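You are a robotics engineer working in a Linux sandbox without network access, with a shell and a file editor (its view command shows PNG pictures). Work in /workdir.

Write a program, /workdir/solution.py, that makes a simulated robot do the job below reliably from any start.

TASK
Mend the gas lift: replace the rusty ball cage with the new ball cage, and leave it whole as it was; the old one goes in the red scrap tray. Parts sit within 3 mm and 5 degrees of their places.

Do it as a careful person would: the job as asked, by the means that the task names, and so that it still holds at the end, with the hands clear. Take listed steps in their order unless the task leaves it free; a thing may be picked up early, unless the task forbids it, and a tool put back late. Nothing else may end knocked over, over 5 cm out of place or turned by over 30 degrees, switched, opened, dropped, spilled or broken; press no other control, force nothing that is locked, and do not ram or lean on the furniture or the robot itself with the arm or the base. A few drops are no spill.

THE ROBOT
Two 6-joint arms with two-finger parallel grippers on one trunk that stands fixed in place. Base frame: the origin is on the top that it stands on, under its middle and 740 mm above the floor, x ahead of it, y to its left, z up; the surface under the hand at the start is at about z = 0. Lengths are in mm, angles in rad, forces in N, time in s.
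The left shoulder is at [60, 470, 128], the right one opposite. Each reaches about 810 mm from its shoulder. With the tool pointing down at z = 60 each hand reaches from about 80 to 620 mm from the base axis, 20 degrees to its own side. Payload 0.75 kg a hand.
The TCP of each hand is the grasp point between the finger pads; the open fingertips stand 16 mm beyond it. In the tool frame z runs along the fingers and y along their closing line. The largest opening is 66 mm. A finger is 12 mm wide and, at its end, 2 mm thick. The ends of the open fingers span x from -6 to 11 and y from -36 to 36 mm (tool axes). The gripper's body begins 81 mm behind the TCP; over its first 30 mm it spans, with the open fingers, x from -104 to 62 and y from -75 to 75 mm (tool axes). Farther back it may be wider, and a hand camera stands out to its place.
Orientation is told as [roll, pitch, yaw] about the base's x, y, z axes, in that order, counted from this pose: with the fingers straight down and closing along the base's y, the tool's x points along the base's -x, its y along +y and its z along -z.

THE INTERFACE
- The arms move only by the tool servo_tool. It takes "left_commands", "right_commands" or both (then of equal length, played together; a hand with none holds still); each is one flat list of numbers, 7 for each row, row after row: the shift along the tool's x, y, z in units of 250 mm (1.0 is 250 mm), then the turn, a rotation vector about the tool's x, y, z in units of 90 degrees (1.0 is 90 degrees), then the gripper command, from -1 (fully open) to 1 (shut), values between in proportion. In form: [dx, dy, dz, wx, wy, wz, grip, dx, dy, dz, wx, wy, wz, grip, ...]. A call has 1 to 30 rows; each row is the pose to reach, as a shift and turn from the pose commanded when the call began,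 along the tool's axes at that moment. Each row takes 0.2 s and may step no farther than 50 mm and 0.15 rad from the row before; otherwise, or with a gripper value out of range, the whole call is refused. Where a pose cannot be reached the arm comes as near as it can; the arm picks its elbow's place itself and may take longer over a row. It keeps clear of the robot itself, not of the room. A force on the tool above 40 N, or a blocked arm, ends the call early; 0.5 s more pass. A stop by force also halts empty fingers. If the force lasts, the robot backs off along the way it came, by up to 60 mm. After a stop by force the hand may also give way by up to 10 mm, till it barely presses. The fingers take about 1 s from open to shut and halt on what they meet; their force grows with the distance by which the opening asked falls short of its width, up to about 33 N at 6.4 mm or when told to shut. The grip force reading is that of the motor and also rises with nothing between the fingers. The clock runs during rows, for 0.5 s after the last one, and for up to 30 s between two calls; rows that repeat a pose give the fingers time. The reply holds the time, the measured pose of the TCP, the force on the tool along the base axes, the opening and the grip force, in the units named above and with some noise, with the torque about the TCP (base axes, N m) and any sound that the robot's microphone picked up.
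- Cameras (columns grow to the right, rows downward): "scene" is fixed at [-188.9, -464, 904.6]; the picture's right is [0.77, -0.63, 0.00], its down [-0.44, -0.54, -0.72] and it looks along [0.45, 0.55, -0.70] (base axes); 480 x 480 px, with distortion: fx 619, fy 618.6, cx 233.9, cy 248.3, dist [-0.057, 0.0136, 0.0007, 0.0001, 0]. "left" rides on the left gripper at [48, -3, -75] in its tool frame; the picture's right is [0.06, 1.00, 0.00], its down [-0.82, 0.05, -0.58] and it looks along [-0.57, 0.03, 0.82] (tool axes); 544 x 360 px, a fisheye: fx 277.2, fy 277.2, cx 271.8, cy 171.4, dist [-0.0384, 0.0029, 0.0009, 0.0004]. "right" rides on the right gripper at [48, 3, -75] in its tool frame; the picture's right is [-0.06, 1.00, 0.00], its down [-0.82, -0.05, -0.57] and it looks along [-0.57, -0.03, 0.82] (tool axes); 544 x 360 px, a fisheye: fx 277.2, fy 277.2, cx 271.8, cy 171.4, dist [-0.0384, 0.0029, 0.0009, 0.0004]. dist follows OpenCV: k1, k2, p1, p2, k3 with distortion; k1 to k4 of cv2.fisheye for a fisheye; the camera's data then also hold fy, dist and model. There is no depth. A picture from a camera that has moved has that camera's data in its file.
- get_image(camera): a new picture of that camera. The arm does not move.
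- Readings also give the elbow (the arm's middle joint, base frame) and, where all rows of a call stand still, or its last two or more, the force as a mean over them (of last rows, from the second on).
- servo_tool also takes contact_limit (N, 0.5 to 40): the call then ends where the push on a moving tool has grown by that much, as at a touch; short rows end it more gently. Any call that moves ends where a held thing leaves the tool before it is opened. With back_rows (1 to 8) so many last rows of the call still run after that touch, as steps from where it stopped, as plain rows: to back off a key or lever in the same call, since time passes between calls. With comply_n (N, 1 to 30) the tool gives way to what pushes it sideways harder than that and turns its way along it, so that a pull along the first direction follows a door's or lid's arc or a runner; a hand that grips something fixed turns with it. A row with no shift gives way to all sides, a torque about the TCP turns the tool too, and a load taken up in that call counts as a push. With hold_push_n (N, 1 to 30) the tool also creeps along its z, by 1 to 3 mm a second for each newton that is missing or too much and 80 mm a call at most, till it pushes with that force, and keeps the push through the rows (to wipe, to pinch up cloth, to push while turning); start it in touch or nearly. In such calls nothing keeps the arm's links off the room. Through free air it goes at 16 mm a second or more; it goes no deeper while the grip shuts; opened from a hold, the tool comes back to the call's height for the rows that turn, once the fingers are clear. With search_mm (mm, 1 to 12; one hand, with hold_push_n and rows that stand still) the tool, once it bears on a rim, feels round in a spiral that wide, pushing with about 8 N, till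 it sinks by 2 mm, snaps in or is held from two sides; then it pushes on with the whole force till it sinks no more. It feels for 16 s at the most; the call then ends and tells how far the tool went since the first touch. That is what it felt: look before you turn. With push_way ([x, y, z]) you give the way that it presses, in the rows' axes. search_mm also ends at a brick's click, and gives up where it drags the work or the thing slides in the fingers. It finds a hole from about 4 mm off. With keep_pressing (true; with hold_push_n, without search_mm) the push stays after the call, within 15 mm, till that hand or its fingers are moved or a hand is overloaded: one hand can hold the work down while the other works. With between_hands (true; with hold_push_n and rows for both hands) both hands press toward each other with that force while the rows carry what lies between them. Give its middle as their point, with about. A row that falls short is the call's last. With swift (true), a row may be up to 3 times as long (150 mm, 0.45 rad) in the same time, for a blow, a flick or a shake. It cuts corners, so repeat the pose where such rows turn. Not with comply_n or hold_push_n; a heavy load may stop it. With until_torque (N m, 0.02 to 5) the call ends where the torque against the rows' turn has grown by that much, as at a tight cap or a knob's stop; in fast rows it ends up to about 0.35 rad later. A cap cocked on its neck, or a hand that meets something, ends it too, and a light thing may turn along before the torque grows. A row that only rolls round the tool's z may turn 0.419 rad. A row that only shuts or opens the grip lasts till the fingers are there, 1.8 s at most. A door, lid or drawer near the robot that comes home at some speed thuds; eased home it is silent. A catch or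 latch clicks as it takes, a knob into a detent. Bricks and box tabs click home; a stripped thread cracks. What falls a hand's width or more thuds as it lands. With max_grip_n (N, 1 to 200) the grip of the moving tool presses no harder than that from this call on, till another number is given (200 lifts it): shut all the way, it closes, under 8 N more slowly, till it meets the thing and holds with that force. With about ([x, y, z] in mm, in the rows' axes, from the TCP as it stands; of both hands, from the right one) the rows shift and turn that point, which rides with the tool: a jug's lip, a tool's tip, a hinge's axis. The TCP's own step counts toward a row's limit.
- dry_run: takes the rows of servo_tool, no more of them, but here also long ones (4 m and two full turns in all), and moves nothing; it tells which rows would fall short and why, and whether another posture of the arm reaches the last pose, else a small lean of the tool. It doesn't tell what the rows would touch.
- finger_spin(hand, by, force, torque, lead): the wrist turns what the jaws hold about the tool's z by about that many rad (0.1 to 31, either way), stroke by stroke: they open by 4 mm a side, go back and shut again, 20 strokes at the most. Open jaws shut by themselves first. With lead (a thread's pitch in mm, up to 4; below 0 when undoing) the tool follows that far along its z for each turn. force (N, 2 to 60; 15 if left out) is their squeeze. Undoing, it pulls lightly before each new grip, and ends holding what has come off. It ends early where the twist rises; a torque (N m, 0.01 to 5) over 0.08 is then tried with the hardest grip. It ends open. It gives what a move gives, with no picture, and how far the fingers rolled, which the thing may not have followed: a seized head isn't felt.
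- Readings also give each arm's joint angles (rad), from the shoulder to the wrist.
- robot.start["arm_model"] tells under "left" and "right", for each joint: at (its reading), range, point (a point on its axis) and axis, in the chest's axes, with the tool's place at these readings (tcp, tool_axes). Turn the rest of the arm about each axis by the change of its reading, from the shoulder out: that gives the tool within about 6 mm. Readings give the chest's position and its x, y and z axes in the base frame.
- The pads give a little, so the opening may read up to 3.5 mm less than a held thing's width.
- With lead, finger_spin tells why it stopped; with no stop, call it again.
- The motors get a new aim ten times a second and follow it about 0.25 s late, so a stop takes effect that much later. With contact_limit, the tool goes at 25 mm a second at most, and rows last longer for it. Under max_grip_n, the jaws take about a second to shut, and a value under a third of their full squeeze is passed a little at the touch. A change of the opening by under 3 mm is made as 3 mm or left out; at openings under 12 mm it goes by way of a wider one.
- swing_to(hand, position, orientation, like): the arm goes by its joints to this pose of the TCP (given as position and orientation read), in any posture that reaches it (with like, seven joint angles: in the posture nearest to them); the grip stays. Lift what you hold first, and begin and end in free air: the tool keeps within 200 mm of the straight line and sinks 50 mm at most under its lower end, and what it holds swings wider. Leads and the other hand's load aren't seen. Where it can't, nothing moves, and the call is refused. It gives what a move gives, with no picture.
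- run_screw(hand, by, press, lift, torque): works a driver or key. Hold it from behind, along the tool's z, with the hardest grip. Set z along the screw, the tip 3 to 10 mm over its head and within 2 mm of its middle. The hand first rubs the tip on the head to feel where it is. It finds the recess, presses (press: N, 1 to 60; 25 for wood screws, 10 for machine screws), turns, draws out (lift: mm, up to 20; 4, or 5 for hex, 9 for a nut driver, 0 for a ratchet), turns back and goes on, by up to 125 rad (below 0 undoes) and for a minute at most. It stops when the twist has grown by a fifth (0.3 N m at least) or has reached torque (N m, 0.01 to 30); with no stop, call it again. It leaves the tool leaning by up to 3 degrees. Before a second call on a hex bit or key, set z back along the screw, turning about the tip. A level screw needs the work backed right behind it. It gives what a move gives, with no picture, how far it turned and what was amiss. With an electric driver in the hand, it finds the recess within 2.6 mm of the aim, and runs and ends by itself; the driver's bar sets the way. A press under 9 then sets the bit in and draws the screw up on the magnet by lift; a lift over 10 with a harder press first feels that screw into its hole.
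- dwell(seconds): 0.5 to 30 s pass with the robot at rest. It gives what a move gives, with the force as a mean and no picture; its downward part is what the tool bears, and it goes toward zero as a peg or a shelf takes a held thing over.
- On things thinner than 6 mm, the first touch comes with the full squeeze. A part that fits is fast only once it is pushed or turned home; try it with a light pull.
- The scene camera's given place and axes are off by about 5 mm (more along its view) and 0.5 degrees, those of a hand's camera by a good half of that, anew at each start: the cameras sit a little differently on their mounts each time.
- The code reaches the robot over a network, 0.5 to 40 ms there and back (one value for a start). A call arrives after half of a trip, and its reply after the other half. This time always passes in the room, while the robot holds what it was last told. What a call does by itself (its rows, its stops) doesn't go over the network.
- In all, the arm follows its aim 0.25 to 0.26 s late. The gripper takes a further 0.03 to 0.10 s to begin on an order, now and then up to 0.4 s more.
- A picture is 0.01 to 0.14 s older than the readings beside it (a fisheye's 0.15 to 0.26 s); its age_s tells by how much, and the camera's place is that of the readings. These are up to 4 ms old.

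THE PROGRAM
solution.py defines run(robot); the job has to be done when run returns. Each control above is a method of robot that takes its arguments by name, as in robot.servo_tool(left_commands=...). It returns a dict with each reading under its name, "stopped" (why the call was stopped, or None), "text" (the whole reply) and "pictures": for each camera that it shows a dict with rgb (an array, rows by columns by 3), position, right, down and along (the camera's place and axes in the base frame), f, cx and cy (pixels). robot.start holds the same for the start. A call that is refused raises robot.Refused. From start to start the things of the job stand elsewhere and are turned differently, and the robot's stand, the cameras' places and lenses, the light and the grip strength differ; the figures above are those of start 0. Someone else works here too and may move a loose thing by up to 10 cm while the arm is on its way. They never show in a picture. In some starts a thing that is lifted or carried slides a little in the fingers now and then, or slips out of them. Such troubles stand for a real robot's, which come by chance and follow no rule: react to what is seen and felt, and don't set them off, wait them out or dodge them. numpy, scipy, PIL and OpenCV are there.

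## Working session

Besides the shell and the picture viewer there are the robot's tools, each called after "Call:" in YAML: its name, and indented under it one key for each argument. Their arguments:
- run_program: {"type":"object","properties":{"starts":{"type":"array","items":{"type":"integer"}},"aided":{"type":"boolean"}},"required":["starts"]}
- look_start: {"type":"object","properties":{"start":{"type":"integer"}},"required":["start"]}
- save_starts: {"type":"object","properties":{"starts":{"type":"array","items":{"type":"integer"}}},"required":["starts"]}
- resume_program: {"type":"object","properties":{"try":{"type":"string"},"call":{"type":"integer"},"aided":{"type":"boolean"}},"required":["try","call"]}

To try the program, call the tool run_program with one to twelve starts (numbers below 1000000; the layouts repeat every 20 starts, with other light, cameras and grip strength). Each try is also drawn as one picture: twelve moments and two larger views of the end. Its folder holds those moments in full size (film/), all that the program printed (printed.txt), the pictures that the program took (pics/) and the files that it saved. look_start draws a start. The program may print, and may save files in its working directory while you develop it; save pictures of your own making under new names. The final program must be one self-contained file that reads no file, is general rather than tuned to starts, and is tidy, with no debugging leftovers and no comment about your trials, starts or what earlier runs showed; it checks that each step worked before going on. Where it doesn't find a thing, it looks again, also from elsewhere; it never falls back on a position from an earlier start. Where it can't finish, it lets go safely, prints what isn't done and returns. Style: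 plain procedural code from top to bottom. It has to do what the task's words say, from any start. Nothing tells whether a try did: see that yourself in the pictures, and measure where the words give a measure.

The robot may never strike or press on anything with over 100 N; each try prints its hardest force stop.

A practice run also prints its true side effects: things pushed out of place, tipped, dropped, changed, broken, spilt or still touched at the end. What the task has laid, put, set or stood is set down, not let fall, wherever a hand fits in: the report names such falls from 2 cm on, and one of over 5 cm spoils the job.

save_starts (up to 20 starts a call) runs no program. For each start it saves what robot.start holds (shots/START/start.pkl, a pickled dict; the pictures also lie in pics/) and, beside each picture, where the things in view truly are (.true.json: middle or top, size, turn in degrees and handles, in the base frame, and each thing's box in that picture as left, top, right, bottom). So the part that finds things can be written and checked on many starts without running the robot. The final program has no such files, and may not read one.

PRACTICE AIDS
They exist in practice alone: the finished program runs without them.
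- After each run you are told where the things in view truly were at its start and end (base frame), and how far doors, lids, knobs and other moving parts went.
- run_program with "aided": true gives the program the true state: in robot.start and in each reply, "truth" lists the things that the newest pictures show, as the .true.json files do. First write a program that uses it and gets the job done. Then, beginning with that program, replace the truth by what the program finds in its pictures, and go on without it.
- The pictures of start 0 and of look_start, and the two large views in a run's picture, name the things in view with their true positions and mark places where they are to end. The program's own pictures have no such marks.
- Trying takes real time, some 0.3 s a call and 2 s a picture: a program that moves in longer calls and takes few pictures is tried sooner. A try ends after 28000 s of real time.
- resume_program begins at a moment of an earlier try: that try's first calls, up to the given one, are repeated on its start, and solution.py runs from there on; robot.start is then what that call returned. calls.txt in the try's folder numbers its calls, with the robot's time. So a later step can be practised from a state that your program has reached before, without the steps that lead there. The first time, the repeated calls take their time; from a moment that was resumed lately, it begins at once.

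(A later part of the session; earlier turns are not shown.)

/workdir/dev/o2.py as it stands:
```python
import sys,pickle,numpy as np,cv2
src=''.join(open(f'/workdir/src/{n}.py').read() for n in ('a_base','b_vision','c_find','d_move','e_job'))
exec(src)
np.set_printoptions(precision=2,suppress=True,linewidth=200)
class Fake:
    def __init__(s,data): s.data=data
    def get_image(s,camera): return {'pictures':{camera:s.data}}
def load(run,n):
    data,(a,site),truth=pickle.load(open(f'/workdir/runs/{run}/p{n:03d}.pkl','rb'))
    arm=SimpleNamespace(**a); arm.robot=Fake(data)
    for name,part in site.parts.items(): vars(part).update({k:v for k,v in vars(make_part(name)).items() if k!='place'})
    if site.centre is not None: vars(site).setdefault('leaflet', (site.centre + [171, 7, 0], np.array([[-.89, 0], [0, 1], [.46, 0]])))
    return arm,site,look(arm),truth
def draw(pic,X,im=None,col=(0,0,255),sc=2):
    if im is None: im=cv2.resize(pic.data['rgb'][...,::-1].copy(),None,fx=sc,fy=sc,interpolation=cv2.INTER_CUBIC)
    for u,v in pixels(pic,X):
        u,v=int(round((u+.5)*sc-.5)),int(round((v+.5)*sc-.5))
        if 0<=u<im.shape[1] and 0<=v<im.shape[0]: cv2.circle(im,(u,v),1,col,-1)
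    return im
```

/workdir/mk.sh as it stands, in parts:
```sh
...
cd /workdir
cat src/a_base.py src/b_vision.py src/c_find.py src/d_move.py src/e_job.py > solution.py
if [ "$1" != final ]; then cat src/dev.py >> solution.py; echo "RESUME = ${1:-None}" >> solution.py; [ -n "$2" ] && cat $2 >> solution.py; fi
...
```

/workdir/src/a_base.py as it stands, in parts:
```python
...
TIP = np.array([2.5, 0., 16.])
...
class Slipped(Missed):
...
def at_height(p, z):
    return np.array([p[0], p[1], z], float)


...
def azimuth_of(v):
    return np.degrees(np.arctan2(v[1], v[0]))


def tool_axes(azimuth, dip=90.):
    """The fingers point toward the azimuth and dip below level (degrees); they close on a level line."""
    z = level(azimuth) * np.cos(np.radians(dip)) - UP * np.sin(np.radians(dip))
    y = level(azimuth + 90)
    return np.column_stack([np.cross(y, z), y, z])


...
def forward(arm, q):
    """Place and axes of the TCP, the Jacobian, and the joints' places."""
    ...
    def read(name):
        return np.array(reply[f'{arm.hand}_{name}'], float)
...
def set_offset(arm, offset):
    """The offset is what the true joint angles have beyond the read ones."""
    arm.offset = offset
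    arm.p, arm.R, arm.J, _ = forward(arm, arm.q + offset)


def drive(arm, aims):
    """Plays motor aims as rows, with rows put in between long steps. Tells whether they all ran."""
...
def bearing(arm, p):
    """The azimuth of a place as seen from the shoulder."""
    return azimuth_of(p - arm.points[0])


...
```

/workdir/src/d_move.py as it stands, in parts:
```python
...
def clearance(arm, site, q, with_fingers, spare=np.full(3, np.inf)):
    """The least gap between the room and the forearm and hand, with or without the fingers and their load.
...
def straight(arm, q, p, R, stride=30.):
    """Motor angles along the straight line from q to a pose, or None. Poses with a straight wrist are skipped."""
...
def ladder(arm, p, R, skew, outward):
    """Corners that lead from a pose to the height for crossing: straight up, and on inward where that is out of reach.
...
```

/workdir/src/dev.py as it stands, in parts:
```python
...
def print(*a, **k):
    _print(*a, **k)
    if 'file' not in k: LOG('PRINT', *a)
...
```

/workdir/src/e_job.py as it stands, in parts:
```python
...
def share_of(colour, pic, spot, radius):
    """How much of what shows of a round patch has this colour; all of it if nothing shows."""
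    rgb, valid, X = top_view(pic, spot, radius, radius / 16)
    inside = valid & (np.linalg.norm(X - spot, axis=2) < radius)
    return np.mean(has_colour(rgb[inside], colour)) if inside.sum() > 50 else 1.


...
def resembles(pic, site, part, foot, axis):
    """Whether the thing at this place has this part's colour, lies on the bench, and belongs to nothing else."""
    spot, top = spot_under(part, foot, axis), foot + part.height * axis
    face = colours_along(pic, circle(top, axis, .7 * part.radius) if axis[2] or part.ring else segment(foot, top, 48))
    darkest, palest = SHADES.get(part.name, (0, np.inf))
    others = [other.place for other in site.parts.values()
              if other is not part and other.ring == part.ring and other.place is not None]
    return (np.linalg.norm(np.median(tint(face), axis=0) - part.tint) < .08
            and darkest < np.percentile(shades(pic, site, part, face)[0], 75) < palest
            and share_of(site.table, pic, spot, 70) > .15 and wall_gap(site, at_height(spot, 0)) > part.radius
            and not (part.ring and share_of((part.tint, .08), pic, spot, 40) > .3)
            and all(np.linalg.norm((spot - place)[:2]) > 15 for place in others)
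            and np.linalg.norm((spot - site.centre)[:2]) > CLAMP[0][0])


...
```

Call:
run_program:
  starts: [137,142,146,158,135,143,144,145,147,149,151,156]
  aided: true

```text
start 137: the program ran to its end; ended at 422 s after 341 calls; force stops 0; side effects: none; picture: runs/048_start137/film.png
truly, at the start (base frame, mm): new ball cage middle [167.0, 83.0, 22.0], turned -90.0 degrees; outer column middle [287.0, -87.0, 153.0], turned -90.0 degrees; column end cap middle [287.0, -86.0, 243.0], turned -90.0 degrees; red scrap tray top [288.0, 117.0, 4.0], turned -85.0 degrees; arm pad middle [342.0, 449.0, 37.0], turned -90.0 degrees; pad plate middle [420.0, 449.0, 21.0], turned -90.0 degrees; armrest leaflet middle [566.0, 604.0, 133.0], turned -90.0 degrees; armrest column middle [367.0, 835.0, 105.0], turned -90.0 degrees
truly, at the end (base frame, mm): rubber bumper middle [287.0, -86.0, 206.0], turned -89.0 degrees; bearing race middle [287.0, -86.0, 214.0], turned -89.0 degrees; new ball cage middle [366.0, -384.0, 3.0], turned -71.0 degrees; bearing race middle [174.0, -237.0, 2.0], turned -83.0 degrees; fibre washer middle [226.0, -271.0, 2.0], turned -98.0 degrees; outer column middle [474.0, -380.0, 80.0], turned -136.0 degrees; brass washer middle [274.0, -324.0, 2.0], turned -116.0 degrees; retaining clip middle [301.0, -381.0, 5.0], turned -139.0 degrees; column end cap middle [311.0, -460.0, 18.0], turned -148.0 degrees; rusty ball cage middle [274.0, 102.0, 7.0], turned -83.0 degrees; red scrap tray top [284.0, 115.0, 4.0], turned -86.0 degrees; arm pad middle [342.0, 449.0, 37.0], turned -90.0 degrees; pad plate middle [420.0, 449.0, 21.0], turned -90.0 degrees; armrest leaflet middle [566.0, 604.0, 133.0], turned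 -90.0 degrees; armrest column middle [367.0, 835.0, 105.0], turned -90.0 degrees
new cage: it sits askew in the fingers or jams, and needs a new hold; trying again
Stopped: the new cage was not found within reach.
Not done: put on the new cage, put on the race, put on the fibre washer, put on the column, put on the brass washer, put on the clip, put on the cap

start 142: the program ran to its end; ended at 452 s after 367 calls; force stops 0; side effects: none; picture: runs/048_start142/film.png
truly, at the start (base frame, mm): new ball cage middle [167.0, 83.0, 22.0], turned -90.0 degrees; outer column middle [287.0, -87.0, 153.0], turned -90.0 degrees; column end cap middle [287.0, -86.0, 243.0], turned -90.0 degrees; red scrap tray top [287.0, 102.0, 4.0], turned -59.0 degrees; arm pad middle [342.0, 449.0, 37.0], turned -90.0 degrees; pad plate middle [420.0, 449.0, 21.0], turned -90.0 degrees; armrest leaflet middle [566.0, 604.0, 133.0], turned -90.0 degrees; armrest column middle [367.0, 835.0, 105.0], turned -90.0 degrees
truly, at the end (base frame, mm): rubber bumper middle [287.0, -86.0, 206.0], turned -89.0 degrees; bearing race middle [287.0, -86.0, 214.0], turned -89.0 degrees; new ball cage middle [288.0, -86.0, 219.0], turned -100.0 degrees; bearing race middle [173.0, -246.0, 2.0], turned -88.0 degrees; fibre washer middle [223.0, -281.0, 2.0], turned -102.0 degrees; outer column middle [467.0, -392.0, 80.0], turned -137.0 degrees; brass washer middle [268.0, -335.0, 2.0], turned -128.0 degrees; retaining clip middle [295.0, -390.0, 5.0], turned -141.0 degrees; column end cap middle [305.0, -468.0, 18.0], turned -148.0 degrees; rusty ball cage middle [291.0, 99.0, 7.0], turned -112.0 degrees; red scrap tray top [292.0, 97.0, 4.0], turned -59.0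 degrees; arm pad middle [342.0, 449.0, 37.0], turned -90.0 degrees; pad plate middle [420.0, 449.0, 21.0], turned -90.0 degrees; armrest leaflet middle [566.0, 604.0, 133.0], turned -90.0 degrees; armrest column middle [367.0, 835.0, 105.0], turned -90.0 degrees
Stopped: the race was not found within reach.
Not done: put on the race, put on the fibre washer, put on the column, put on the brass washer, put on the clip, put on the cap

start 146: the program ran to its end; ended at 486 s after 404 calls; force stops 0; side effects: none; picture: runs/048_start146/film.png
truly, at the start (base frame, mm): new ball cage middle [238.0, 12.0, 22.0], turned -90.0 degrees; outer column middle [358.0, -157.0, 153.0], turned -90.0 degrees; column end cap middle [358.0, -157.0, 243.0], turned -90.0 degrees; red scrap tray top [352.0, 64.0, 4.0], turned -71.0 degrees; arm pad middle [413.0, 378.0, 37.0], turned -90.0 degrees; pad plate middle [491.0, 378.0, 21.0], turned -90.0 degrees; height trigger middle [298.0, 738.0, 31.0], turned -90.0 degrees; armrest column middle [438.0, 764.0, 105.0], turned -90.0 degrees; armrest leaflet middle [637.0, 533.0, 133.0], turned -90.0 degrees; post collar middle [363.0, 778.0, 24.0], turned -90.0 degrees
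truly, at the end (base frame, mm): rubber bumper middle [358.0, -157.0, 206.0], turned -89.0 degrees; bearing race middle [358.0, -157.0, 214.0], turned -89.0 degrees; new ball cage middle [358.0, -157.0, 219.0], turned -110.0 degrees; bearing race middle [182.0, -252.0, 2.0], turned -73.0 degrees; fibre washer middle [234.0, -286.0, 11.0], turned -42.0 degrees; outer column middle [477.0, -396.0, 80.0], turned -126.0 degrees; brass washer middle [278.0, -338.0, 2.0], turned -104.0 degrees; retaining clip middle [304.0, -392.0, 5.0], turned -119.0 degrees; column end cap middle [314.0, -469.0, 18.0], turned -137.0 degrees; rusty ball cage middle [351.0, 67.0, 7.0], turned -70.0 degrees; red scrap tray top [348.0, 66.0, 4.0], turned -70.0 degrees; arm pad middle [413.0, 378.0, 37.0], turned -90.0 degrees; pad plate middle [491.0, 378.0, 21.0], turned -90.0 degrees; height trigger middle [298.0, 738.0, 31.0], turned -90.0 degrees; armrest column middle [438.0, 764.0, 105.0], turned -90.0 degrees; armrest leaflet middle [637.0, 533.0, 133.0], turned -90.0 degrees
Stopped: the race was not found within reach.
Not done: put on the race, put on the fibre washer, put on the column, put on the brass washer, put on the clip, put on the cap

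start 158: the program ran to its end; ended at 431 s after 348 calls; force stops 0; side effects: none; picture: runs/048_start158/film.png
truly, at the start (base frame, mm): new ball cage middle [167.0, 83.0, 22.0], turned -90.0 degrees; outer column middle [287.0, -87.0, 153.0], turned -90.0 degrees; column end cap middle [287.0, -86.0, 243.0], turned -90.0 degrees; red scrap tray top [303.0, 57.0, 4.0], turned -79.0 degrees; arm pad middle [342.0, 449.0, 37.0], turned -90.0 degrees; pad plate middle [420.0, 449.0, 21.0], turned -90.0 degrees; armrest leaflet middle [566.0, 604.0, 133.0], turned -90.0 degrees; armrest column middle [367.0, 835.0, 105.0], turned -90.0 degrees
truly, at the end (base frame, mm): rubber bumper middle [287.0, -86.0, 206.0], turned -89.0 degrees; bearing race middle [287.0, -86.0, 214.0], turned -89.0 degrees; new ball cage middle [287.0, -87.0, 219.0], turned -98.0 degrees; bearing race middle [195.0, -254.0, 2.0], turned -97.0 degrees; fibre washer middle [244.0, -291.0, 2.0], turned -108.0 degrees; outer column middle [484.0, -399.0, 80.0], turned -140.0 degrees; brass washer middle [283.0, -340.0, 2.0], turned -124.0 degrees; retaining clip middle [307.0, -396.0, 5.0], turned -137.0 degrees; column end cap middle [317.0, -474.0, 18.0], turned -150.0 degrees; rusty ball cage middle [304.0, 50.0, 7.0], turned -149.0 degrees; red scrap tray top [304.0, 50.0, 4.0], turned -78.0 degrees; arm pad middle [342.0, 449.0, 37.0], turned -90.0 degrees; pad plate middle [420.0, 449.0, 21.0], turned -90.0 degrees; armrest leaflet middle [566.0, 604.0, 133.0], turned -90.0 degrees; armrest column middle [367.0, 835.0, 105.0], turned -90.0 degrees
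Stopped: the race was not found within reach.
Not done: put on the race, put on the fibre washer, put on the column, put on the brass washer, put on the clip, put on the cap

start 135: the program ran to its end; ended at 460 s after 376 calls; force stops 0; side effects: none; picture: runs/048_start135/film.png
truly, at the start (base frame, mm): new ball cage middle [167.0, 83.0, 22.0], turned -90.0 degrees; outer column middle [287.0, -87.0, 153.0], turned -90.0 degrees; column end cap middle [287.0, -86.0, 243.0], turned -90.0 degrees; red scrap tray top [310.0, 119.0, 4.0], turned -66.0 degrees; arm pad middle [342.0, 449.0, 37.0], turned -90.0 degrees; pad plate middle [420.0, 449.0, 21.0], turned -90.0 degrees; armrest leaflet middle [566.0, 604.0, 133.0], turned -90.0 degrees; armrest column middle [367.0, 835.0, 105.0], turned -90.0 degrees
truly, at the end (base frame, mm): rubber bumper middle [287.0, -86.0, 206.0], turned -90.0 degrees; bearing race middle [287.0, -86.0, 214.0], turned -90.0 degrees; new ball cage middle [287.0, -86.0, 219.0], turned -111.0 degrees; bearing race middle [188.0, -251.0, 2.0], turned -97.0 degrees; fibre washer middle [238.0, -286.0, 2.0], turned -108.0 degrees; outer column middle [482.0, -402.0, 80.0], turned -141.0 degrees; brass washer middle [281.0, -342.0, 2.0], turned -126.0 degrees; retaining clip middle [306.0, -395.0, 5.0], turned -138.0 degrees; column end cap middle [317.0, -472.0, 18.0], turned -152.0 degrees; rusty ball cage middle [311.0, 118.0, 7.0], turned -109.0 degrees; red scrap tray top [311.0, 119.0, 4.0], turned -65.0 degrees; arm pad middle [342.0, 449.0, 37.0], turned -90.0 degrees; pad plate middle [420.0, 449.0, 21.0], turned -90.0 degrees; armrest leaflet middle [566.0, 604.0, 133.0], turned -90.0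 degrees; armrest column middle [367.0, 835.0, 105.0], turned -90.0 degrees
Stopped: the race was not found within reach.
Not done: put on the race, put on the fibre washer, put on the column, put on the brass washer, put on the clip, put on the cap

start 143: the program ran to its end; ended at 467 s after 367 calls; force stops 0; side effects: none; picture: runs/048_start143/film.png
truly, at the start (base frame, mm): new ball cage middle [167.0, 12.0, 22.0], turned -90.0 degrees; outer column middle [287.0, -157.0, 153.0], turned -90.0 degrees; column end cap middle [287.0, -157.0, 243.0], turned -90.0 degrees; red scrap tray top [264.0, 73.0, 4.0], turned -101.0 degrees; arm pad middle [342.0, 378.0, 37.0], turned -90.0 degrees; pad plate middle [420.0, 378.0, 21.0], turned -90.0 degrees; armrest leaflet middle [566.0, 533.0, 133.0], turned -90.0 degrees; armrest column middle [367.0, 764.0, 105.0], turned -90.0 degrees; height trigger middle [227.0, 738.0, 31.0], turned -90.0 degrees; post collar middle [292.0, 778.0, 24.0], turned -90.0 degrees
truly, at the end (base frame, mm): rubber bumper middle [287.0, -157.0, 206.0], turned -91.0 degrees; bearing race middle [287.0, -157.0, 214.0], turned -91.0 degrees; new ball cage middle [287.0, -157.0, 219.0], turned -107.0 degrees; bearing race middle [180.0, -245.0, 2.0], turned -26.0 degrees; fibre washer middle [231.0, -279.0, 2.0], turned -157.0 degrees; outer column middle [475.0, -392.0, 80.0], turned -135.0 degrees; brass washer middle [276.0, -333.0, 2.0], turned -114.0 degrees; retaining clip middle [302.0, -388.0, 5.0], turned -131.0 degrees; column end cap middle [313.0, -466.0, 18.0], turned -144.0 degrees; rusty ball cage middle [264.0, 74.0, 7.0], turned -89.0 degrees; red scrap tray top [265.0, 74.0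, 4.0], turned -101.0 degrees; arm pad middle [342.0, 378.0, 37.0], turned -90.0 degrees; pad plate middle [420.0, 378.0, 21.0], turned -90.0 degrees; armrest leaflet middle [566.0, 533.0, 133.0], turned -90.0 degrees; armrest column middle [367.0, 764.0, 105.0], turned -90.0 degrees; height trigger middle [227.0, 738.0, 31.0], turned -90.0 degrees
Stopped: the race was not found within reach.
Not done: put on the race, put on the fibre washer, put on the column, put on the brass washer, put on the clip, put on the cap

start 144: the program ran to its end; ended at 489 s after 406 calls; force stops 0; side effects: none; picture: runs/048_start144/film.png
truly, at the start (base frame, mm): new ball cage middle [167.0, 83.0, 22.0], turned -90.0 degrees; outer column middle [287.0, -87.0, 153.0], turned -90.0 degrees; column end cap middle [287.0, -86.0, 243.0], turned -90.0 degrees; red scrap tray top [296.0, 99.0, 4.0], turned -121.0 degrees; arm pad middle [342.0, 449.0, 37.0], turned -90.0 degrees; pad plate middle [420.0, 449.0, 21.0], turned -90.0 degrees; armrest leaflet middle [566.0, 604.0, 133.0], turned -90.0 degrees; armrest column middle [367.0, 835.0, 105.0], turned -90.0 degrees
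truly, at the end (base frame, mm): new ball cage middle [287.0, -87.0, 219.0], turned -103.0 degrees; bearing race middle [186.0, -246.0, 2.0], turned -89.0 degrees; fibre washer middle [236.0, -281.0, 2.0], turned -104.0 degrees; outer column middle [482.0, -397.0, 80.0], turned -134.0 degrees; brass washer middle [284.0, -338.0, 2.0], turned -129.0 degrees; retaining clip middle [308.0, -393.0, 5.0], turned -141.0 degrees; column end cap middle [317.0, -470.0, 18.0], turned -150.0 degrees; rusty ball cage middle [297.0, 100.0, 7.0], turned -114.0 degrees; red scrap tray top [296.0, 100.0, 4.0], turned -121.0 degrees; arm pad middle [342.0, 449.0, 37.0], turned -90.0 degrees; pad plate middle [420.0, 449.0, 21.0], turned -90.0 degrees; armrest leaflet middle [566.0, 604.0, 133.0], turned -90.0 degrees; armrest column middle [367.0, 835.0, 105.0], turned -90.0 degrees
race: the fingers did not shut squarely on it (24.5 mm); trying again
race: the fingers did not shut squarely on it (24.5 mm); trying again
Stopped: the race was not found within reach.
Not done: put on the race, put on the fibre washer, put on the column, put on the brass washer, put on the clip, put on the cap

start 145: the program ran to its end; ended at 447 s after 370 calls; force stops 0; side effects: none; picture: runs/048_start145/film.png
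truly, at the start (base frame, mm): new ball cage middle [132.0, 47.0, 22.0], turned -90.0 degrees; outer column middle [252.0, -122.0, 153.0], turned -90.0 degrees; column end cap middle [252.0, -122.0, 243.0], turned -90.0 degrees; red scrap tray top [238.0, 99.0, 4.0], turned -76.0 degrees; arm pad middle [307.0, 413.0, 37.0], turned -90.0 degrees; pad plate middle [385.0, 413.0, 21.0], turned -90.0 degrees; armrest leaflet middle [531.0, 568.0, 133.0], turned -90.0 degrees; armrest column middle [332.0, 799.0, 105.0], turned -90.0 degrees; height trigger middle [192.0, 773.0, 31.0], turned -90.0 degrees
truly, at the end (base frame, mm): rubber bumper middle [252.0, -122.0, 206.0], turned -89.0 degrees; bearing race middle [252.0, -122.0, 214.0], turned -89.0 degrees; new ball cage middle [252.0, -122.0, 219.0], turned -80.0 degrees; bearing race middle [179.0, -256.0, 2.0], turned -98.0 degrees; fibre washer middle [229.0, -290.0, 2.0], turned -129.0 degrees; outer column middle [472.0, -405.0, 80.0], turned -141.0 degrees; brass washer middle [273.0, -344.0, 2.0], turned -127.0 degrees; retaining clip middle [297.0, -399.0, 5.0], turned -139.0 degrees; column end cap middle [308.0, -476.0, 18.0], turned -152.0 degrees; rusty ball cage middle [242.0, 102.0, 7.0], turned -85.0 degrees; red scrap tray top [235.0, 100.0, 4.0], turned -76.0 degrees; arm pad middle [307.0, 413.0, 37.0], turned -90.0 degrees; pad plate middle [385.0, 413.0, 21.0], turned -90.0 degrees; armrest leaflet middle [531.0, 568.0, 133.0], turned -90.0 degrees; armrest column middle [332.0, 799.0, 105.0], turned -90.0 degrees; height trigger middle [192.0, 773.0, 31.0], turned -90.0 degrees
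Stopped: the race was not found within reach.
Not done: put on the race, put on the fibre washer, put on the column, put on the brass washer, put on the clip, put on the cap

start 147: the program ran to its end; ended at 485 s after 410 calls; force stops 0; side effects: none; picture: runs/048_start147/film.png
truly, at the start (base frame, mm): new ball cage middle [238.0, 12.0, 22.0], turned -90.0 degrees; outer column middle [358.0, -157.0, 153.0], turned -90.0 degrees; column end cap middle [358.0, -157.0, 243.0], turned -90.0 degrees; red scrap tray top [345.0, 67.0, 4.0], turned -102.0 degrees; arm pad middle [413.0, 378.0, 37.0], turned -90.0 degrees; pad plate middle [491.0, 378.0, 21.0], turned -90.0 degrees; height trigger middle [298.0, 738.0, 31.0], turned -90.0 degrees; armrest column middle [438.0, 764.0, 105.0], turned -90.0 degrees; armrest leaflet middle [637.0, 533.0, 133.0], turned -90.0 degrees; post collar middle [363.0, 778.0, 24.0], turned -90.0 degrees
truly, at the end (base frame, mm): rubber bumper middle [358.0, -157.0, 206.0], turned -90.0 degrees; bearing race middle [358.0, -157.0, 214.0], turned -90.0 degrees; new ball cage middle [358.0, -157.0, 219.0], turned -111.0 degrees; bearing race middle [182.0, -247.0, 2.0], turned -74.0 degrees; fibre washer middle [232.0, -282.0, 2.0], turned -89.0 degrees; outer column middle [478.0, -397.0, 80.0], turned -126.0 degrees; brass washer middle [277.0, -335.0, 2.0], turned -102.0 degrees; retaining clip middle [303.0, -391.0, 5.0], turned -119.0 degrees; column end cap middle [314.0, -468.0, 18.0], turned -136.0 degrees; rusty ball cage middle [343.0, 69.0, 7.0], turned -78.0 degrees; red scrap tray top [341.0, 68.0, 4.0], turned -102.0 degrees; arm pad middle [413.0, 378.0, 37.0], turned -90.0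 degrees; pad plate middle [491.0, 378.0, 21.0], turned -90.0 degrees; height trigger middle [298.0, 738.0, 31.0], turned -90.0 degrees; armrest column middle [438.0, 764.0, 105.0], turned -90.0 degrees; armrest leaflet middle [637.0, 533.0, 133.0], turned -90.0 degrees
fibre washer: the fingers did not shut squarely on it (22.9 mm); trying again
Stopped: the race was not found within reach.
Not done: put on the race, put on the fibre washer, put on the column, put on the brass washer, put on the clip, put on the cap

start 149: the program ran to its end; ended at 331 s after 287 calls; force stops 0; side effects: lift cage is still touched; picture: runs/048_start149/film.png
truly, at the start (base frame, mm): new ball cage middle [96.0, 83.0, 22.0], turned -90.0 degrees; outer column middle [217.0, -87.0, 153.0], turned -90.0 degrees; column end cap middle [216.0, -86.0, 243.0], turned -90.0 degrees; red scrap tray top [208.0, 113.0, 4.0], turned -61.0 degrees; arm pad middle [271.0, 449.0, 37.0], turned -90.0 degrees; pad plate middle [349.0, 449.0, 21.0], turned -90.0 degrees; armrest leaflet middle [495.0, 604.0, 133.0], turned -90.0 degrees; armrest column middle [296.0, 835.0, 105.0], turned -90.0 degrees
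truly, at the end (base frame, mm): rubber bumper middle [216.0, -87.0, 206.0], turned -90.0 degrees; bearing race middle [216.0, -87.0, 214.0], turned -90.0 degrees; new ball cage middle [97.0, 81.0, 57.0], turned -89.0 degrees; outer column middle [472.0, -408.0, 80.0], turned -153.0 degrees; brass washer middle [272.0, -343.0, 2.0], turned -125.0 degrees; retaining clip middle [296.0, -399.0, 5.0], turned -140.0 degrees; column end cap middle [306.0, -477.0, 18.0], turned -161.0 degrees; rusty ball cage middle [233.0, 119.0, 7.0], turned -120.0 degrees; red scrap tray top [208.0, 114.0, 4.0], turned -61.0 degrees; scrap tray middle [208.0, 114.0, 14.0], turned -61.0 degrees; arm pad middle [271.0, 449.0, 37.0], turned -90.0 degrees; pad plate middle [349.0, 449.0, 21.0], turned -90.0 degrees; armrest leaflet middle [495.0, 604.0, 133.0], turned -90.0 degrees; gas lift leaflet middle [452.0, 82.0, 133.0], turned -83.0 degrees; armrest column middle [296.0, 835.0, 105.0], turned -90.0 degrees
Stopped: there is no clear way to [212.0 -83.0 272.0].
Not done: put on the new cage, put on the race, put on the fibre washer, put on the column, put on the brass washer, put on the clip, put on the cap
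The hand could not be withdrawn: there is no free place for the new cage

start 151: the program ran to its end; ended at 596 s after 464 calls; force stops 0; side effects: none; picture: runs/048_start151/film.png
truly, at the start (base frame, mm): new ball cage middle [96.0, 83.0, 22.0], turned -90.0 degrees; outer column middle [217.0, -87.0, 153.0], turned -90.0 degrees; column end cap middle [216.0, -86.0, 243.0], turned -90.0 degrees; red scrap tray top [221.0, 69.0, 4.0], turned -118.0 degrees; arm pad middle [271.0, 449.0, 37.0], turned -90.0 degrees; pad plate middle [349.0, 449.0, 21.0], turned -90.0 degrees; armrest leaflet middle [495.0, 604.0, 133.0], turned -90.0 degrees; armrest column middle [296.0, 835.0, 105.0], turned -90.0 degrees
truly, at the end (base frame, mm): rubber bumper middle [217.0, -86.0, 206.0], turned -96.0 degrees; new ball cage middle [217.0, -86.0, 219.0], turned -89.0 degrees; bearing race middle [180.0, -255.0, 2.0], turned -96.0 degrees; fibre washer middle [228.0, -290.0, 2.0], turned 71.0 degrees; outer column middle [431.0, -281.0, 80.0], turned -137.0 degrees; brass washer middle [272.0, -343.0, 2.0], turned -125.0 degrees; retaining clip middle [298.0, -398.0, 5.0], turned -140.0 degrees; column end cap middle [308.0, -476.0, 18.0], turned -160.0 degrees; rusty ball cage middle [222.0, 64.0, 7.0], turned -160.0 degrees; red scrap tray top [220.0, 61.0, 4.0], turned -118.0 degrees; arm pad middle [271.0, 449.0, 37.0], turned -90.0 degrees; pad plate middle [349.0, 449.0, 21.0], turned -90.0 degrees; armrest leaflet middle [495.0, 604.0, 133.0], turned -90.0 degrees; armrest column middle [296.0, 835.0, 105.0], turned -90.0 degrees
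fibre washer: it is not on the lift; trying again
Stopped: the race was not found within reach.
Not done: put on the race, put on the fibre washer, put on the column, put on the brass washer, put on the clip, put on the cap

start 156: the program ran to its end; ended at 494 s after 414 calls; force stops 0; side effects: none; picture: runs/048_start156/film.png
truly, at the start (base frame, mm): new ball cage middle [238.0, 12.0, 22.0], turned -90.0 degrees; outer column middle [358.0, -157.0, 153.0], turned -90.0 degrees; column end cap middle [358.0, -157.0, 243.0], turned -90.0 degrees; red scrap tray top [394.0, -3.0, 4.0], turned -94.0 degrees; arm pad middle [413.0, 378.0, 37.0], turned -90.0 degrees; pad plate middle [491.0, 378.0, 21.0], turned -90.0 degrees; height trigger middle [298.0, 738.0, 31.0], turned -90.0 degrees; armrest column middle [438.0, 764.0, 105.0], turned -90.0 degrees; armrest leaflet middle [637.0, 533.0, 133.0], turned -90.0 degrees; post collar middle [363.0, 778.0, 24.0], turned -90.0 degrees
truly, at the end (base frame, mm): rubber bumper middle [358.0, -157.0, 206.0], turned -89.0 degrees; bearing race middle [358.0, -157.0, 214.0], turned -89.0 degrees; new ball cage middle [108.0, 27.0, 3.0], turned 44.0 degrees; bearing race middle [177.0, -252.0, 2.0], turned -73.0 degrees; fibre washer middle [226.0, -287.0, 2.0], turned -65.0 degrees; outer column middle [474.0, -528.0, 80.0], turned -144.0 degrees; brass washer middle [271.0, -339.0, 2.0], turned -105.0 degrees; retaining clip middle [297.0, -395.0, 5.0], turned -118.0 degrees; column end cap middle [305.0, -471.0, 18.0], turned -137.0 degrees; rusty ball cage middle [395.0, 0.0, 7.0], turned -137.0 degrees; red scrap tray top [394.0, -3.0, 4.0], turned -94.0 degrees; arm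 pad middle [413.0, 378.0, 37.0], turned -90.0 degrees; pad plate middle [491.0, 378.0, 21.0], turned -90.0 degrees; height trigger middle [298.0, 738.0, 31.0], turned -90.0 degrees; armrest column middle [438.0, 764.0, 105.0], turned -90.0 degrees; armrest leaflet middle [637.0, 533.0, 133.0], turned -90.0 degrees
fibre washer: it is not on the lift; trying again
rusty cage: the fingers did not shut squarely on it (22.7 mm); trying again
new cage: it slipped out of the fingers; trying again
Stopped: the new cage was not found within reach.
Not done: put on the new cage, put on the race, put on the fibre washer, put on the column, put on the brass washer, put on the clip, put on the cap
```

```bash
cd /workdir && grep -n "===== race put_on" -A14 runs/048_start142/log.txt | cut -c1-200; echo; grep -n "===== new cage" -A200 runs/048_start149/log.txt | grep -v nudge | cut -c1-200 | head -60; grep leaflet runs/048_start*/log.txt
```

```text
496:[ 337  374.4] ===== race put_on real 527
497-[ 338  375.3] grip 39 -> 37.3 tip [291.7 -88.5 269.5] F [-4.2 -8.9 -8.1]
498-[ 339  379.3] travel True [ 173.2 -257.3   73.8] miss [ 0.2 -2.9 -1.9] [-0.3  0.1 -0.1] sag [-3.0 -3.9  1.5 11.2 -3.2 -0.8]
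499-[ 340  379.3] look p028 tip [ 173.4 -260.1   71.9] w 37.3 
500-[ 340  379.3] fit_part race 0.75 [ 176.9 -248.1   -0.0] d [ 0.8 -0.2 -0.0] tilt [-0.1 -0.2]
501-[ 340  379.3] share_of 1.00 [ 176.9 -248.1   -0.0]
502-[ 340  379.3] identify race None None
503-[ 341  382.5] travel True [ 177.9 -248.4  170.0] miss [-0.6 -1.0 -3.1] [-0.2  0.2 -0.0] sag [-3.0 -4.6 -2.4 11.2 -0.6 -0.8]
504-[ 342  382.5] look p029 tip [ 177.4 -249.5  166.9] w 37.3 
505-[ 342  382.5] fit_part race 0.85 [ 175.4 -246.3    0.3] d [ 0.4 -0.2  0.3] tilt [ 0.0 -0.1]
506-[ 342  382.5] share_of 1.00 [ 175.4 -246.3    0.3]
507-[ 342  382.5] share_of 0.96 [ 327.8 -133.5    0.0]
508-[ 342  382.5] identify race None None
509-[ 343  386.9] travel True [ 206.9 -343.1  170.0] miss [-0.0  0.4 -0.6] [ 0.3 -0.0 -0.3] sag [-1.8 -4.2 -3.3 10.6  1.0 -1.1]
510-[ 344  386.9] look p030 tip [ 206.9 -342.8  169.4] w 37.3 

423:[ 261  299.4] ===== new cage put_on real 430
424-[ 262  300.4] grip 37 -> 37.2 tip [227.1 121.0  74.8] F [-1.6 -4.8 -4.4]
425-[ 263  304.8] travel True [ 290.5 -101.0  280.0] miss [-0.6  1.5 -3.1] [-0.4 -0.0 -0.2] sag [-1.4 -5.6  1.3  6.5 -4.6  0.5]
426-[ 264  304.8] look p023 tip [289.9 -99.5 276.9] w 37.2 
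427-[ 264  304.8] fit_part new cage 0.72 [ 91.5 108.8   0.1] d [-0.5  0.6  0.1] tilt [ 0.0 -0.0]
428-[ 264  304.8] share_of 0.18 [ 91.5 108.8   0.1]
429-[ 264  304.8] fit_part new cage 0.42 [124.3  30.8  -0.1] d [ 1.3 -1.0 -0.1] tilt [0.1 0.0]
430-[ 264  304.8] fit_part new cage 0.55 [440.0 140.5   0.0] d [ 4.3 -1.2  0.0] tilt [-0.1 -0.0]
431-[ 264  304.8] fit_part new cage 0.43 [259.8 -25.3  -0.0] d [ 0.8  2.5 -0.0] tilt [ 0.0 -0.1]
432-[ 264  304.8] fit_part new cage 0.76 [100.3  95.8  19.0] d [0.1 0.9 0.0] tilt [-0.0 -0.0]
433-[ 264  304.8] share_of 0.18 [100.3  95.8  19.0]
434-[ 264  304.8] fit_part new cage 0.41 [424.0 129.7  19.0] d [-3.3  1.7  0.0] tilt [-0.0 -0.1]
435-[ 264  304.8] fit_part new cage 0.56 [155.6  -8.1  18.9] d [-1.6  1.8 -0.1] tilt [ 0.1 -0.1]
436-[ 264  304.8] identify new cage [100.3  95.8  19.0] [0.0 0.0 1.0]
437-[ 265  306.3] grip 37 -> 37.2 tip [290.2 -99.8 276.9] F [2.9 3.4 1.4]
438-[ 266  311.2] travel True [100.3  95.8  54.3] miss [-0.3  1.7  7.3] [ 0.9 -0.2 -0.1] sag [-1.7 -3.9  1.9  7.0 -4.3 -0.0]
439-[ 267  311.2] look p024 tip [100.1  97.6  61.6] w 37.2 
440-[ 267  311.2] fit_part new cage 0.44 [91.5 87.9  0.4] d [ 0.5 -1.0  0.4] tilt [-0.0 -0.0]
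441-[ 267  311.2] fit_part new cage 0.86 [87.8 85.1 20.9] d [ 0.1 -0.6  1.9] tilt [-0.2 -0.3]
442-[ 267  311.2] share_of 0.18 [87.8 85.1 20.9]
443-[ 267  311.2] identify new cage [87.8 85.1 19.0] [0.0 0.0 1.0]
444-[ 268  312.7] grip 37 -> 37.2 tip [100.2  97.5  61.2] F [1.0 9.0 1.9]
445-[ 269  314.4] travel True [87.8 85.1 54.3] miss [ 0.9  0.0 -7.1] [-0.4 -0.0 -0.1] sag [-1.3 -8.7  1.3  7.1 -1.8 -0.2]
446-[ 270  314.4] look p025 tip [88.6 85.1 47.2] w 37.2 
447-[ 270  314.4] fit_part new cage 0.45 [93.4 87.2  1.0] d [ 0.1 -0.9  1.0] tilt [-0.0 -0.1]
448-[ 270  314.4] fit_part new cage 0.77 [88.1 83.0 20.1] d [-0.3 -0.1  1.1] tilt [-0.0 -0.1]
449-[ 270  314.4] share_of 0.17 [88.1 83.0 20.1]
450-[ 270  314.4] identify new cage [88.1 83.0 19.0] [0.0 0.0 1.0]
451-[ 271  316.4] slide [88.1 83.0 37.3] miss [ 0.1 -1.6 -5.7] F [ 0.4  2.1 -2.2]
452-[ 272  317.7] grip 14 -> 14.2 tip [88.4 81.7 31.6] F [ 1.6 16.2  0.3]
453-[ 272  317.7] descend [88.4 81.7 31.6] to [88.1 83.0 15.3] (6.0,) F [ 1.6 16.2  0.3]
462-[ 280  323.6] descended True miss [ 0.5  0.7 11.1]
463-[ 281  324.4] ease tip [88.9 81.9 26.3] F [ -1.4 -12.9  -2.3]
464-[ 282  325.5] grip 37 -> 37.2 tip [89.9 82.7 26.5] F [-0.4 -0.8 -0.4]
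465-[ 282  325.5] FELT peg 2.1 at 26.4 tip
466-[ 282  325.5] descend [89.9 82.7 26.5] to [88.1 83.0 23.1] () F [-0.4 -0.8 -0.4]
470-[ 285  327.7] descended False miss [-0.5 -0.8 -0.1]
471-[ 286  329.1] grip 0 -> 21.3 tip [87.3 80.4 22.8] F [0.6 4.8 2.5]
472-[ 286  329.1] GRASPED new cage w 21.3 tip-foot [-0.8 -2.6  1.7]
473-[ 287  330.8] slide [87.3 80.4 57.8] miss [ 0.8 -0.4  0.4] F [-0.3 -3.2 -3.8]
474-[ 287  330.8] travel False [212.2 -82.9 271.5] miss [-124.1  162.9 -215.0] [ 0.4 -0.3 -1.3] sag [-1.2 -9.2 -2.4  7.8 -0.4 -0.6]
475-[ 287  330.8] PRINT Stopped: there is no clear way to [212.0 -83.0 272.0].
476-[ 287  330.8] PRINT Not done: put on the new cage, put on the race, put on the fibre washer, put on the column, put on the brass washer, put on the clip, put on the cap
477-[ 287  330.8] travel False [ 365.6 -393.7  110.0] miss [-277.6  473.6  -53.5] [ -0.1   0.1 153.3] sag [-1.2 -9.2 -2.4  7.8 -0.4 -0.6]
478-[ 287  330.8] travel False [ 362.8 -383.1  110.0] miss [-274.7  463.0  -53.5] [-0.1 -0.0 -8.7] sag [-1.2 -9.2 -2.4  7.8 -0.4 -0.6]
479-[ 287  330.8] travel False [ 359.6 -372.6  110.0] miss [-271.5  452.5  -53.5] [ -0.1  -0.0 -10.7] sag [-1.2 -9.2 -2.4  7.8 -0.4 -0.6]
480-[ 287  330.8] travel False [ 356.0 -362.2  110.0] miss [-267.9  442.1  -53.5] [ -0.1  -0.1 -12.7] sag [-1.2 -9.2 -2.4  7.8 -0.4 -0.6]
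481-[ 287  330.8] travel False [ 352.1 -351.9  110.0] miss [-264.0  431.9  -53.5] [-0.1 -0.0  5.3] sag [-1.2 -9.2 -2.4  7.8 -0.4 -0.6]
482-[ 287  330.8] travel False [ 347.8 -341.8  110.0] miss [-259.7  421.7  -53.5] [-0.1 -0.0  3.3] sag [-1.2 -9.2 -2.4  7.8 -0.4 -0.6]
483-[ 287  330.8] travel False [ 343.1 -331.8  110.0] miss [-255.0  411.8  -53.5] [-0.1 -0.0 21.3] sag [-1.2 -9.2 -2.4  7.8 -0.4 -0.6]
484-[ 287  330.8] travel False [ 338.1 -322.0  110.0] miss [-250.0  402.0  -53.5] [-0.1 -0.0 39.3] sag [-1.2 -9.2 -2.4  7.8 -0.4 -0.6]
485-[ 287  330.8] travel False [ 332.8 -312.4  110.0] miss [-244.7  392.4  -53.5] [-0.1 -0.0 37.3] sag [-1.2 -9.2 -2.4  7.8 -0.4 -0.6]
486-[ 287  330.8] travel False [ 327.1 -303.0  110.0] miss [-239.0  382.9  -53.5] [-0.1 -0.0 35.3] sag [-1.2 -9.2 -2.4  7.8 -0.4 -0.6]
487-[ 287  330.8] travel False [ 321.1 -293.8  110.0] miss [-233.1  373.7  -53.5] [-0.1 -0.0 33.3] sag [-1.2 -9.2 -2.4  7.8 -0.4 -0.6]
488-[ 287  330.8] travel False [ 314.8 -284.7  110.0] miss [-226.8  364.7  -53.5] [-0.1 -0.0 31.3] sag [-1.2 -9.2 -2.4  7.8 -0.4 -0.6]
489-[ 287  330.8] travel False [ 308.2 -276.0  110.0] miss [-220.1  355.9  -53.5] [-0.1 -0.0 29.3] sag [-1.2 -9.2 -2.4  7.8 -0.4 -0.6]
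490-[ 287  330.8] travel False [ 301.3 -267.4  110.0] miss [-213.2  347.4  -53.5] [-0.1 -0.0 27.3] sag [-1.2 -9.2 -2.4  7.8 -0.4 -0.6]
491-[ 287  330.8] travel False [ 294.1 -259.1  110.0] miss [-206.0  339.1  -53.5] [-0.1 -0.0 25.3] sag [-1.2 -9.2 -2.4  7.8 -0.4 -0.6]
492-[ 287  330.8] travel False [ 286.6 -251.1  110.0] miss [-198.5  331.0  -53.5] [-0.1 -0.0 23.3] sag [-1.2 -9.2 -2.4  7.8 -0.4 -0.6]
493-[ 287  330.8] travel False [ 278.8 -243.3  110.0] miss [-190.7  323.3  -53.5] [-0.1 -0.0 21.3] sag [-1.2 -9.2 -2.4  7.8 -0.4 -0.6]
runs/048_start135/log.txt:[   4    5.7] leaflet [136.7  -8.8   0.0] [ 1.9 57.0  0.0]
runs/048_start137/log.txt:[   4    5.7] leaflet [78.3  6.4  0.0] [12.9 55.5  0.0]
runs/048_start142/log.txt:[   4    5.7] leaflet [130.3 -43.7   0.0] [ 1.1 57.0  0.0]
runs/048_start143/log.txt:[  10   15.6] leaflet [176.0 -17.2   0.0] [-8.8 56.3  0.0]
runs/048_start144/log.txt:[   4    5.7] leaflet [139.6   2.0   0.0] [ 0.1 57.0  0.0]
runs/048_start145/log.txt:[   6    8.8] leaflet [168.6   2.8   0.0] [ 2.5 56.9  0.0]
runs/048_start146/log.txt:[   4    5.7] leaflet [133.8 -50.3   0.0] [ 1.6 57.0  0.0]
runs/048_start147/log.txt:[   4    5.7] leaflet [141.1 -35.8   0.0] [ 3.7 56.9  0.0]
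runs/048_start149/log.txt:[   4    5.8] leaflet [166.1 -41.0   0.0] [-11.2  55.9   0.0]
runs/048_start151/log.txt:[   4    5.7] leaflet [151.9 -51.3   0.0] [ 1.4 57.0  0.0]
runs/048_start156/log.txt:[   4    5.7] leaflet [175.3 -12.6   0.0] [ 0.2 57.0  0.0]
runs/048_start158/log.txt:[   4    5.7] leaflet [129.5 -35.1   0.0] [ 3.9 56.9  0.0]
```

```bash
cd /workdir && python3 - <<'E'
def sub(f,a,b):
    s=open(f).read(); assert s.count(a)==1,(f,a); open(f,'w').write(s.replace(a,b))
sub('src/e_job.py',"and not (part.ring and share_of((part.tint, .08), pic, spot, 40) > .3)","and not (part.name == 'fibre washer' and share_of((part.tint, .08), pic, spot, 40) > .3)")
E
cat > /tmp/d149.py <<'E'
exec(open('/workdir/dev/o2.py').read())
import ast
arm,site,pic,truth=load('048_start149',25)
last=ast.literal_eval(open('/workdir/runs/048_start149/drive.txt').read().strip().split('\n')[-1])
arm.q=np.array(last[3]); set_offset(arm,arm.offset); arm.width=21.3
part=site.parts['new cage']; part.place=None; arm.held=part; part.foot=TIP+[0,0,2]; part.axis=np.array([0,0,-1.])
print('q',arm.q,'p',arm.p,'az',azimuth_of(arm.R[:,1])-90-bearing(arm,arm.p),np.degrees(np.arcsin(-arm.R[2,2])))
print(clearance(arm,site,arm.q,False),clearance(arm,site,arm.q,True))
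R=tool_axes(bearing(arm,site.centre)); p=at_height(site.centre,271.5)-R@part.foot
for way in [(skew, outward) for outward in (260,) for skew in (0, 20, -20, 40, -40)]:
    corners = ladder(arm, arm.p, arm.R, *way) + ladder(arm, p, R, *way)[::-1]
    path=[arm.q]; out=[]
    for corner in corners+[(p,R)]:
        sideways = np.linalg.norm((corner[0] - forward(arm, path[-1] + arm.offset)[0])[:2]) > 6
        leg=straight(arm,path[-1],*corner)
        if leg is None: out.append((corner[0].round(),'unreach')); break
        path+=leg; out.append((corner[0].round(),round(min(clearance(arm,site,q,sideways) for q in leg))))
    print(way,out)
E
python3 /tmp/d149.py; python3 dev/pv.py 048_start149 3 1 - 23 24 25
```

```text
q [ 1.5   0.79  0.87 -0.02  1.5   0.23] p [88.98 82.14 74.22] az -19.727291714550987 89.48650170596105
13.848839287419466 13.848839287419466
(0, 260) [(array([ 89.,  82., 144.]), 14), (array([ 85.,   2., 294.]), -20), (array([213., -81., 294.]), -3), (array([213., -81., 290.]), 115)]
(20, 260) [(array([ 89.,  82., 144.]), 14), (array([118., -13., 294.]), -16), (array([213., -81., 294.]), 24), (array([213., -81., 290.]), 115)]
(-20, 260) [(array([ 89.,  82., 144.]), 14), (array([ 50., -10., 294.]), -25), (array([213., -81., 294.]), -20), (array([213., -81., 290.]), 115)]
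(40, 260) [(array([ 89.,  82., 144.]), 14), (array([161., -14., 294.]), 0), (array([213., -81., 294.]), 24), (array([213., -81., 290.]), 115)]
(-40, 260) [(array([ 89.,  82., 144.]), 14), (array([  7.,  -6., 294.]), -35), (array([213., -81., 294.]), -29), (array([213., -81., 290.]), 115)]
```

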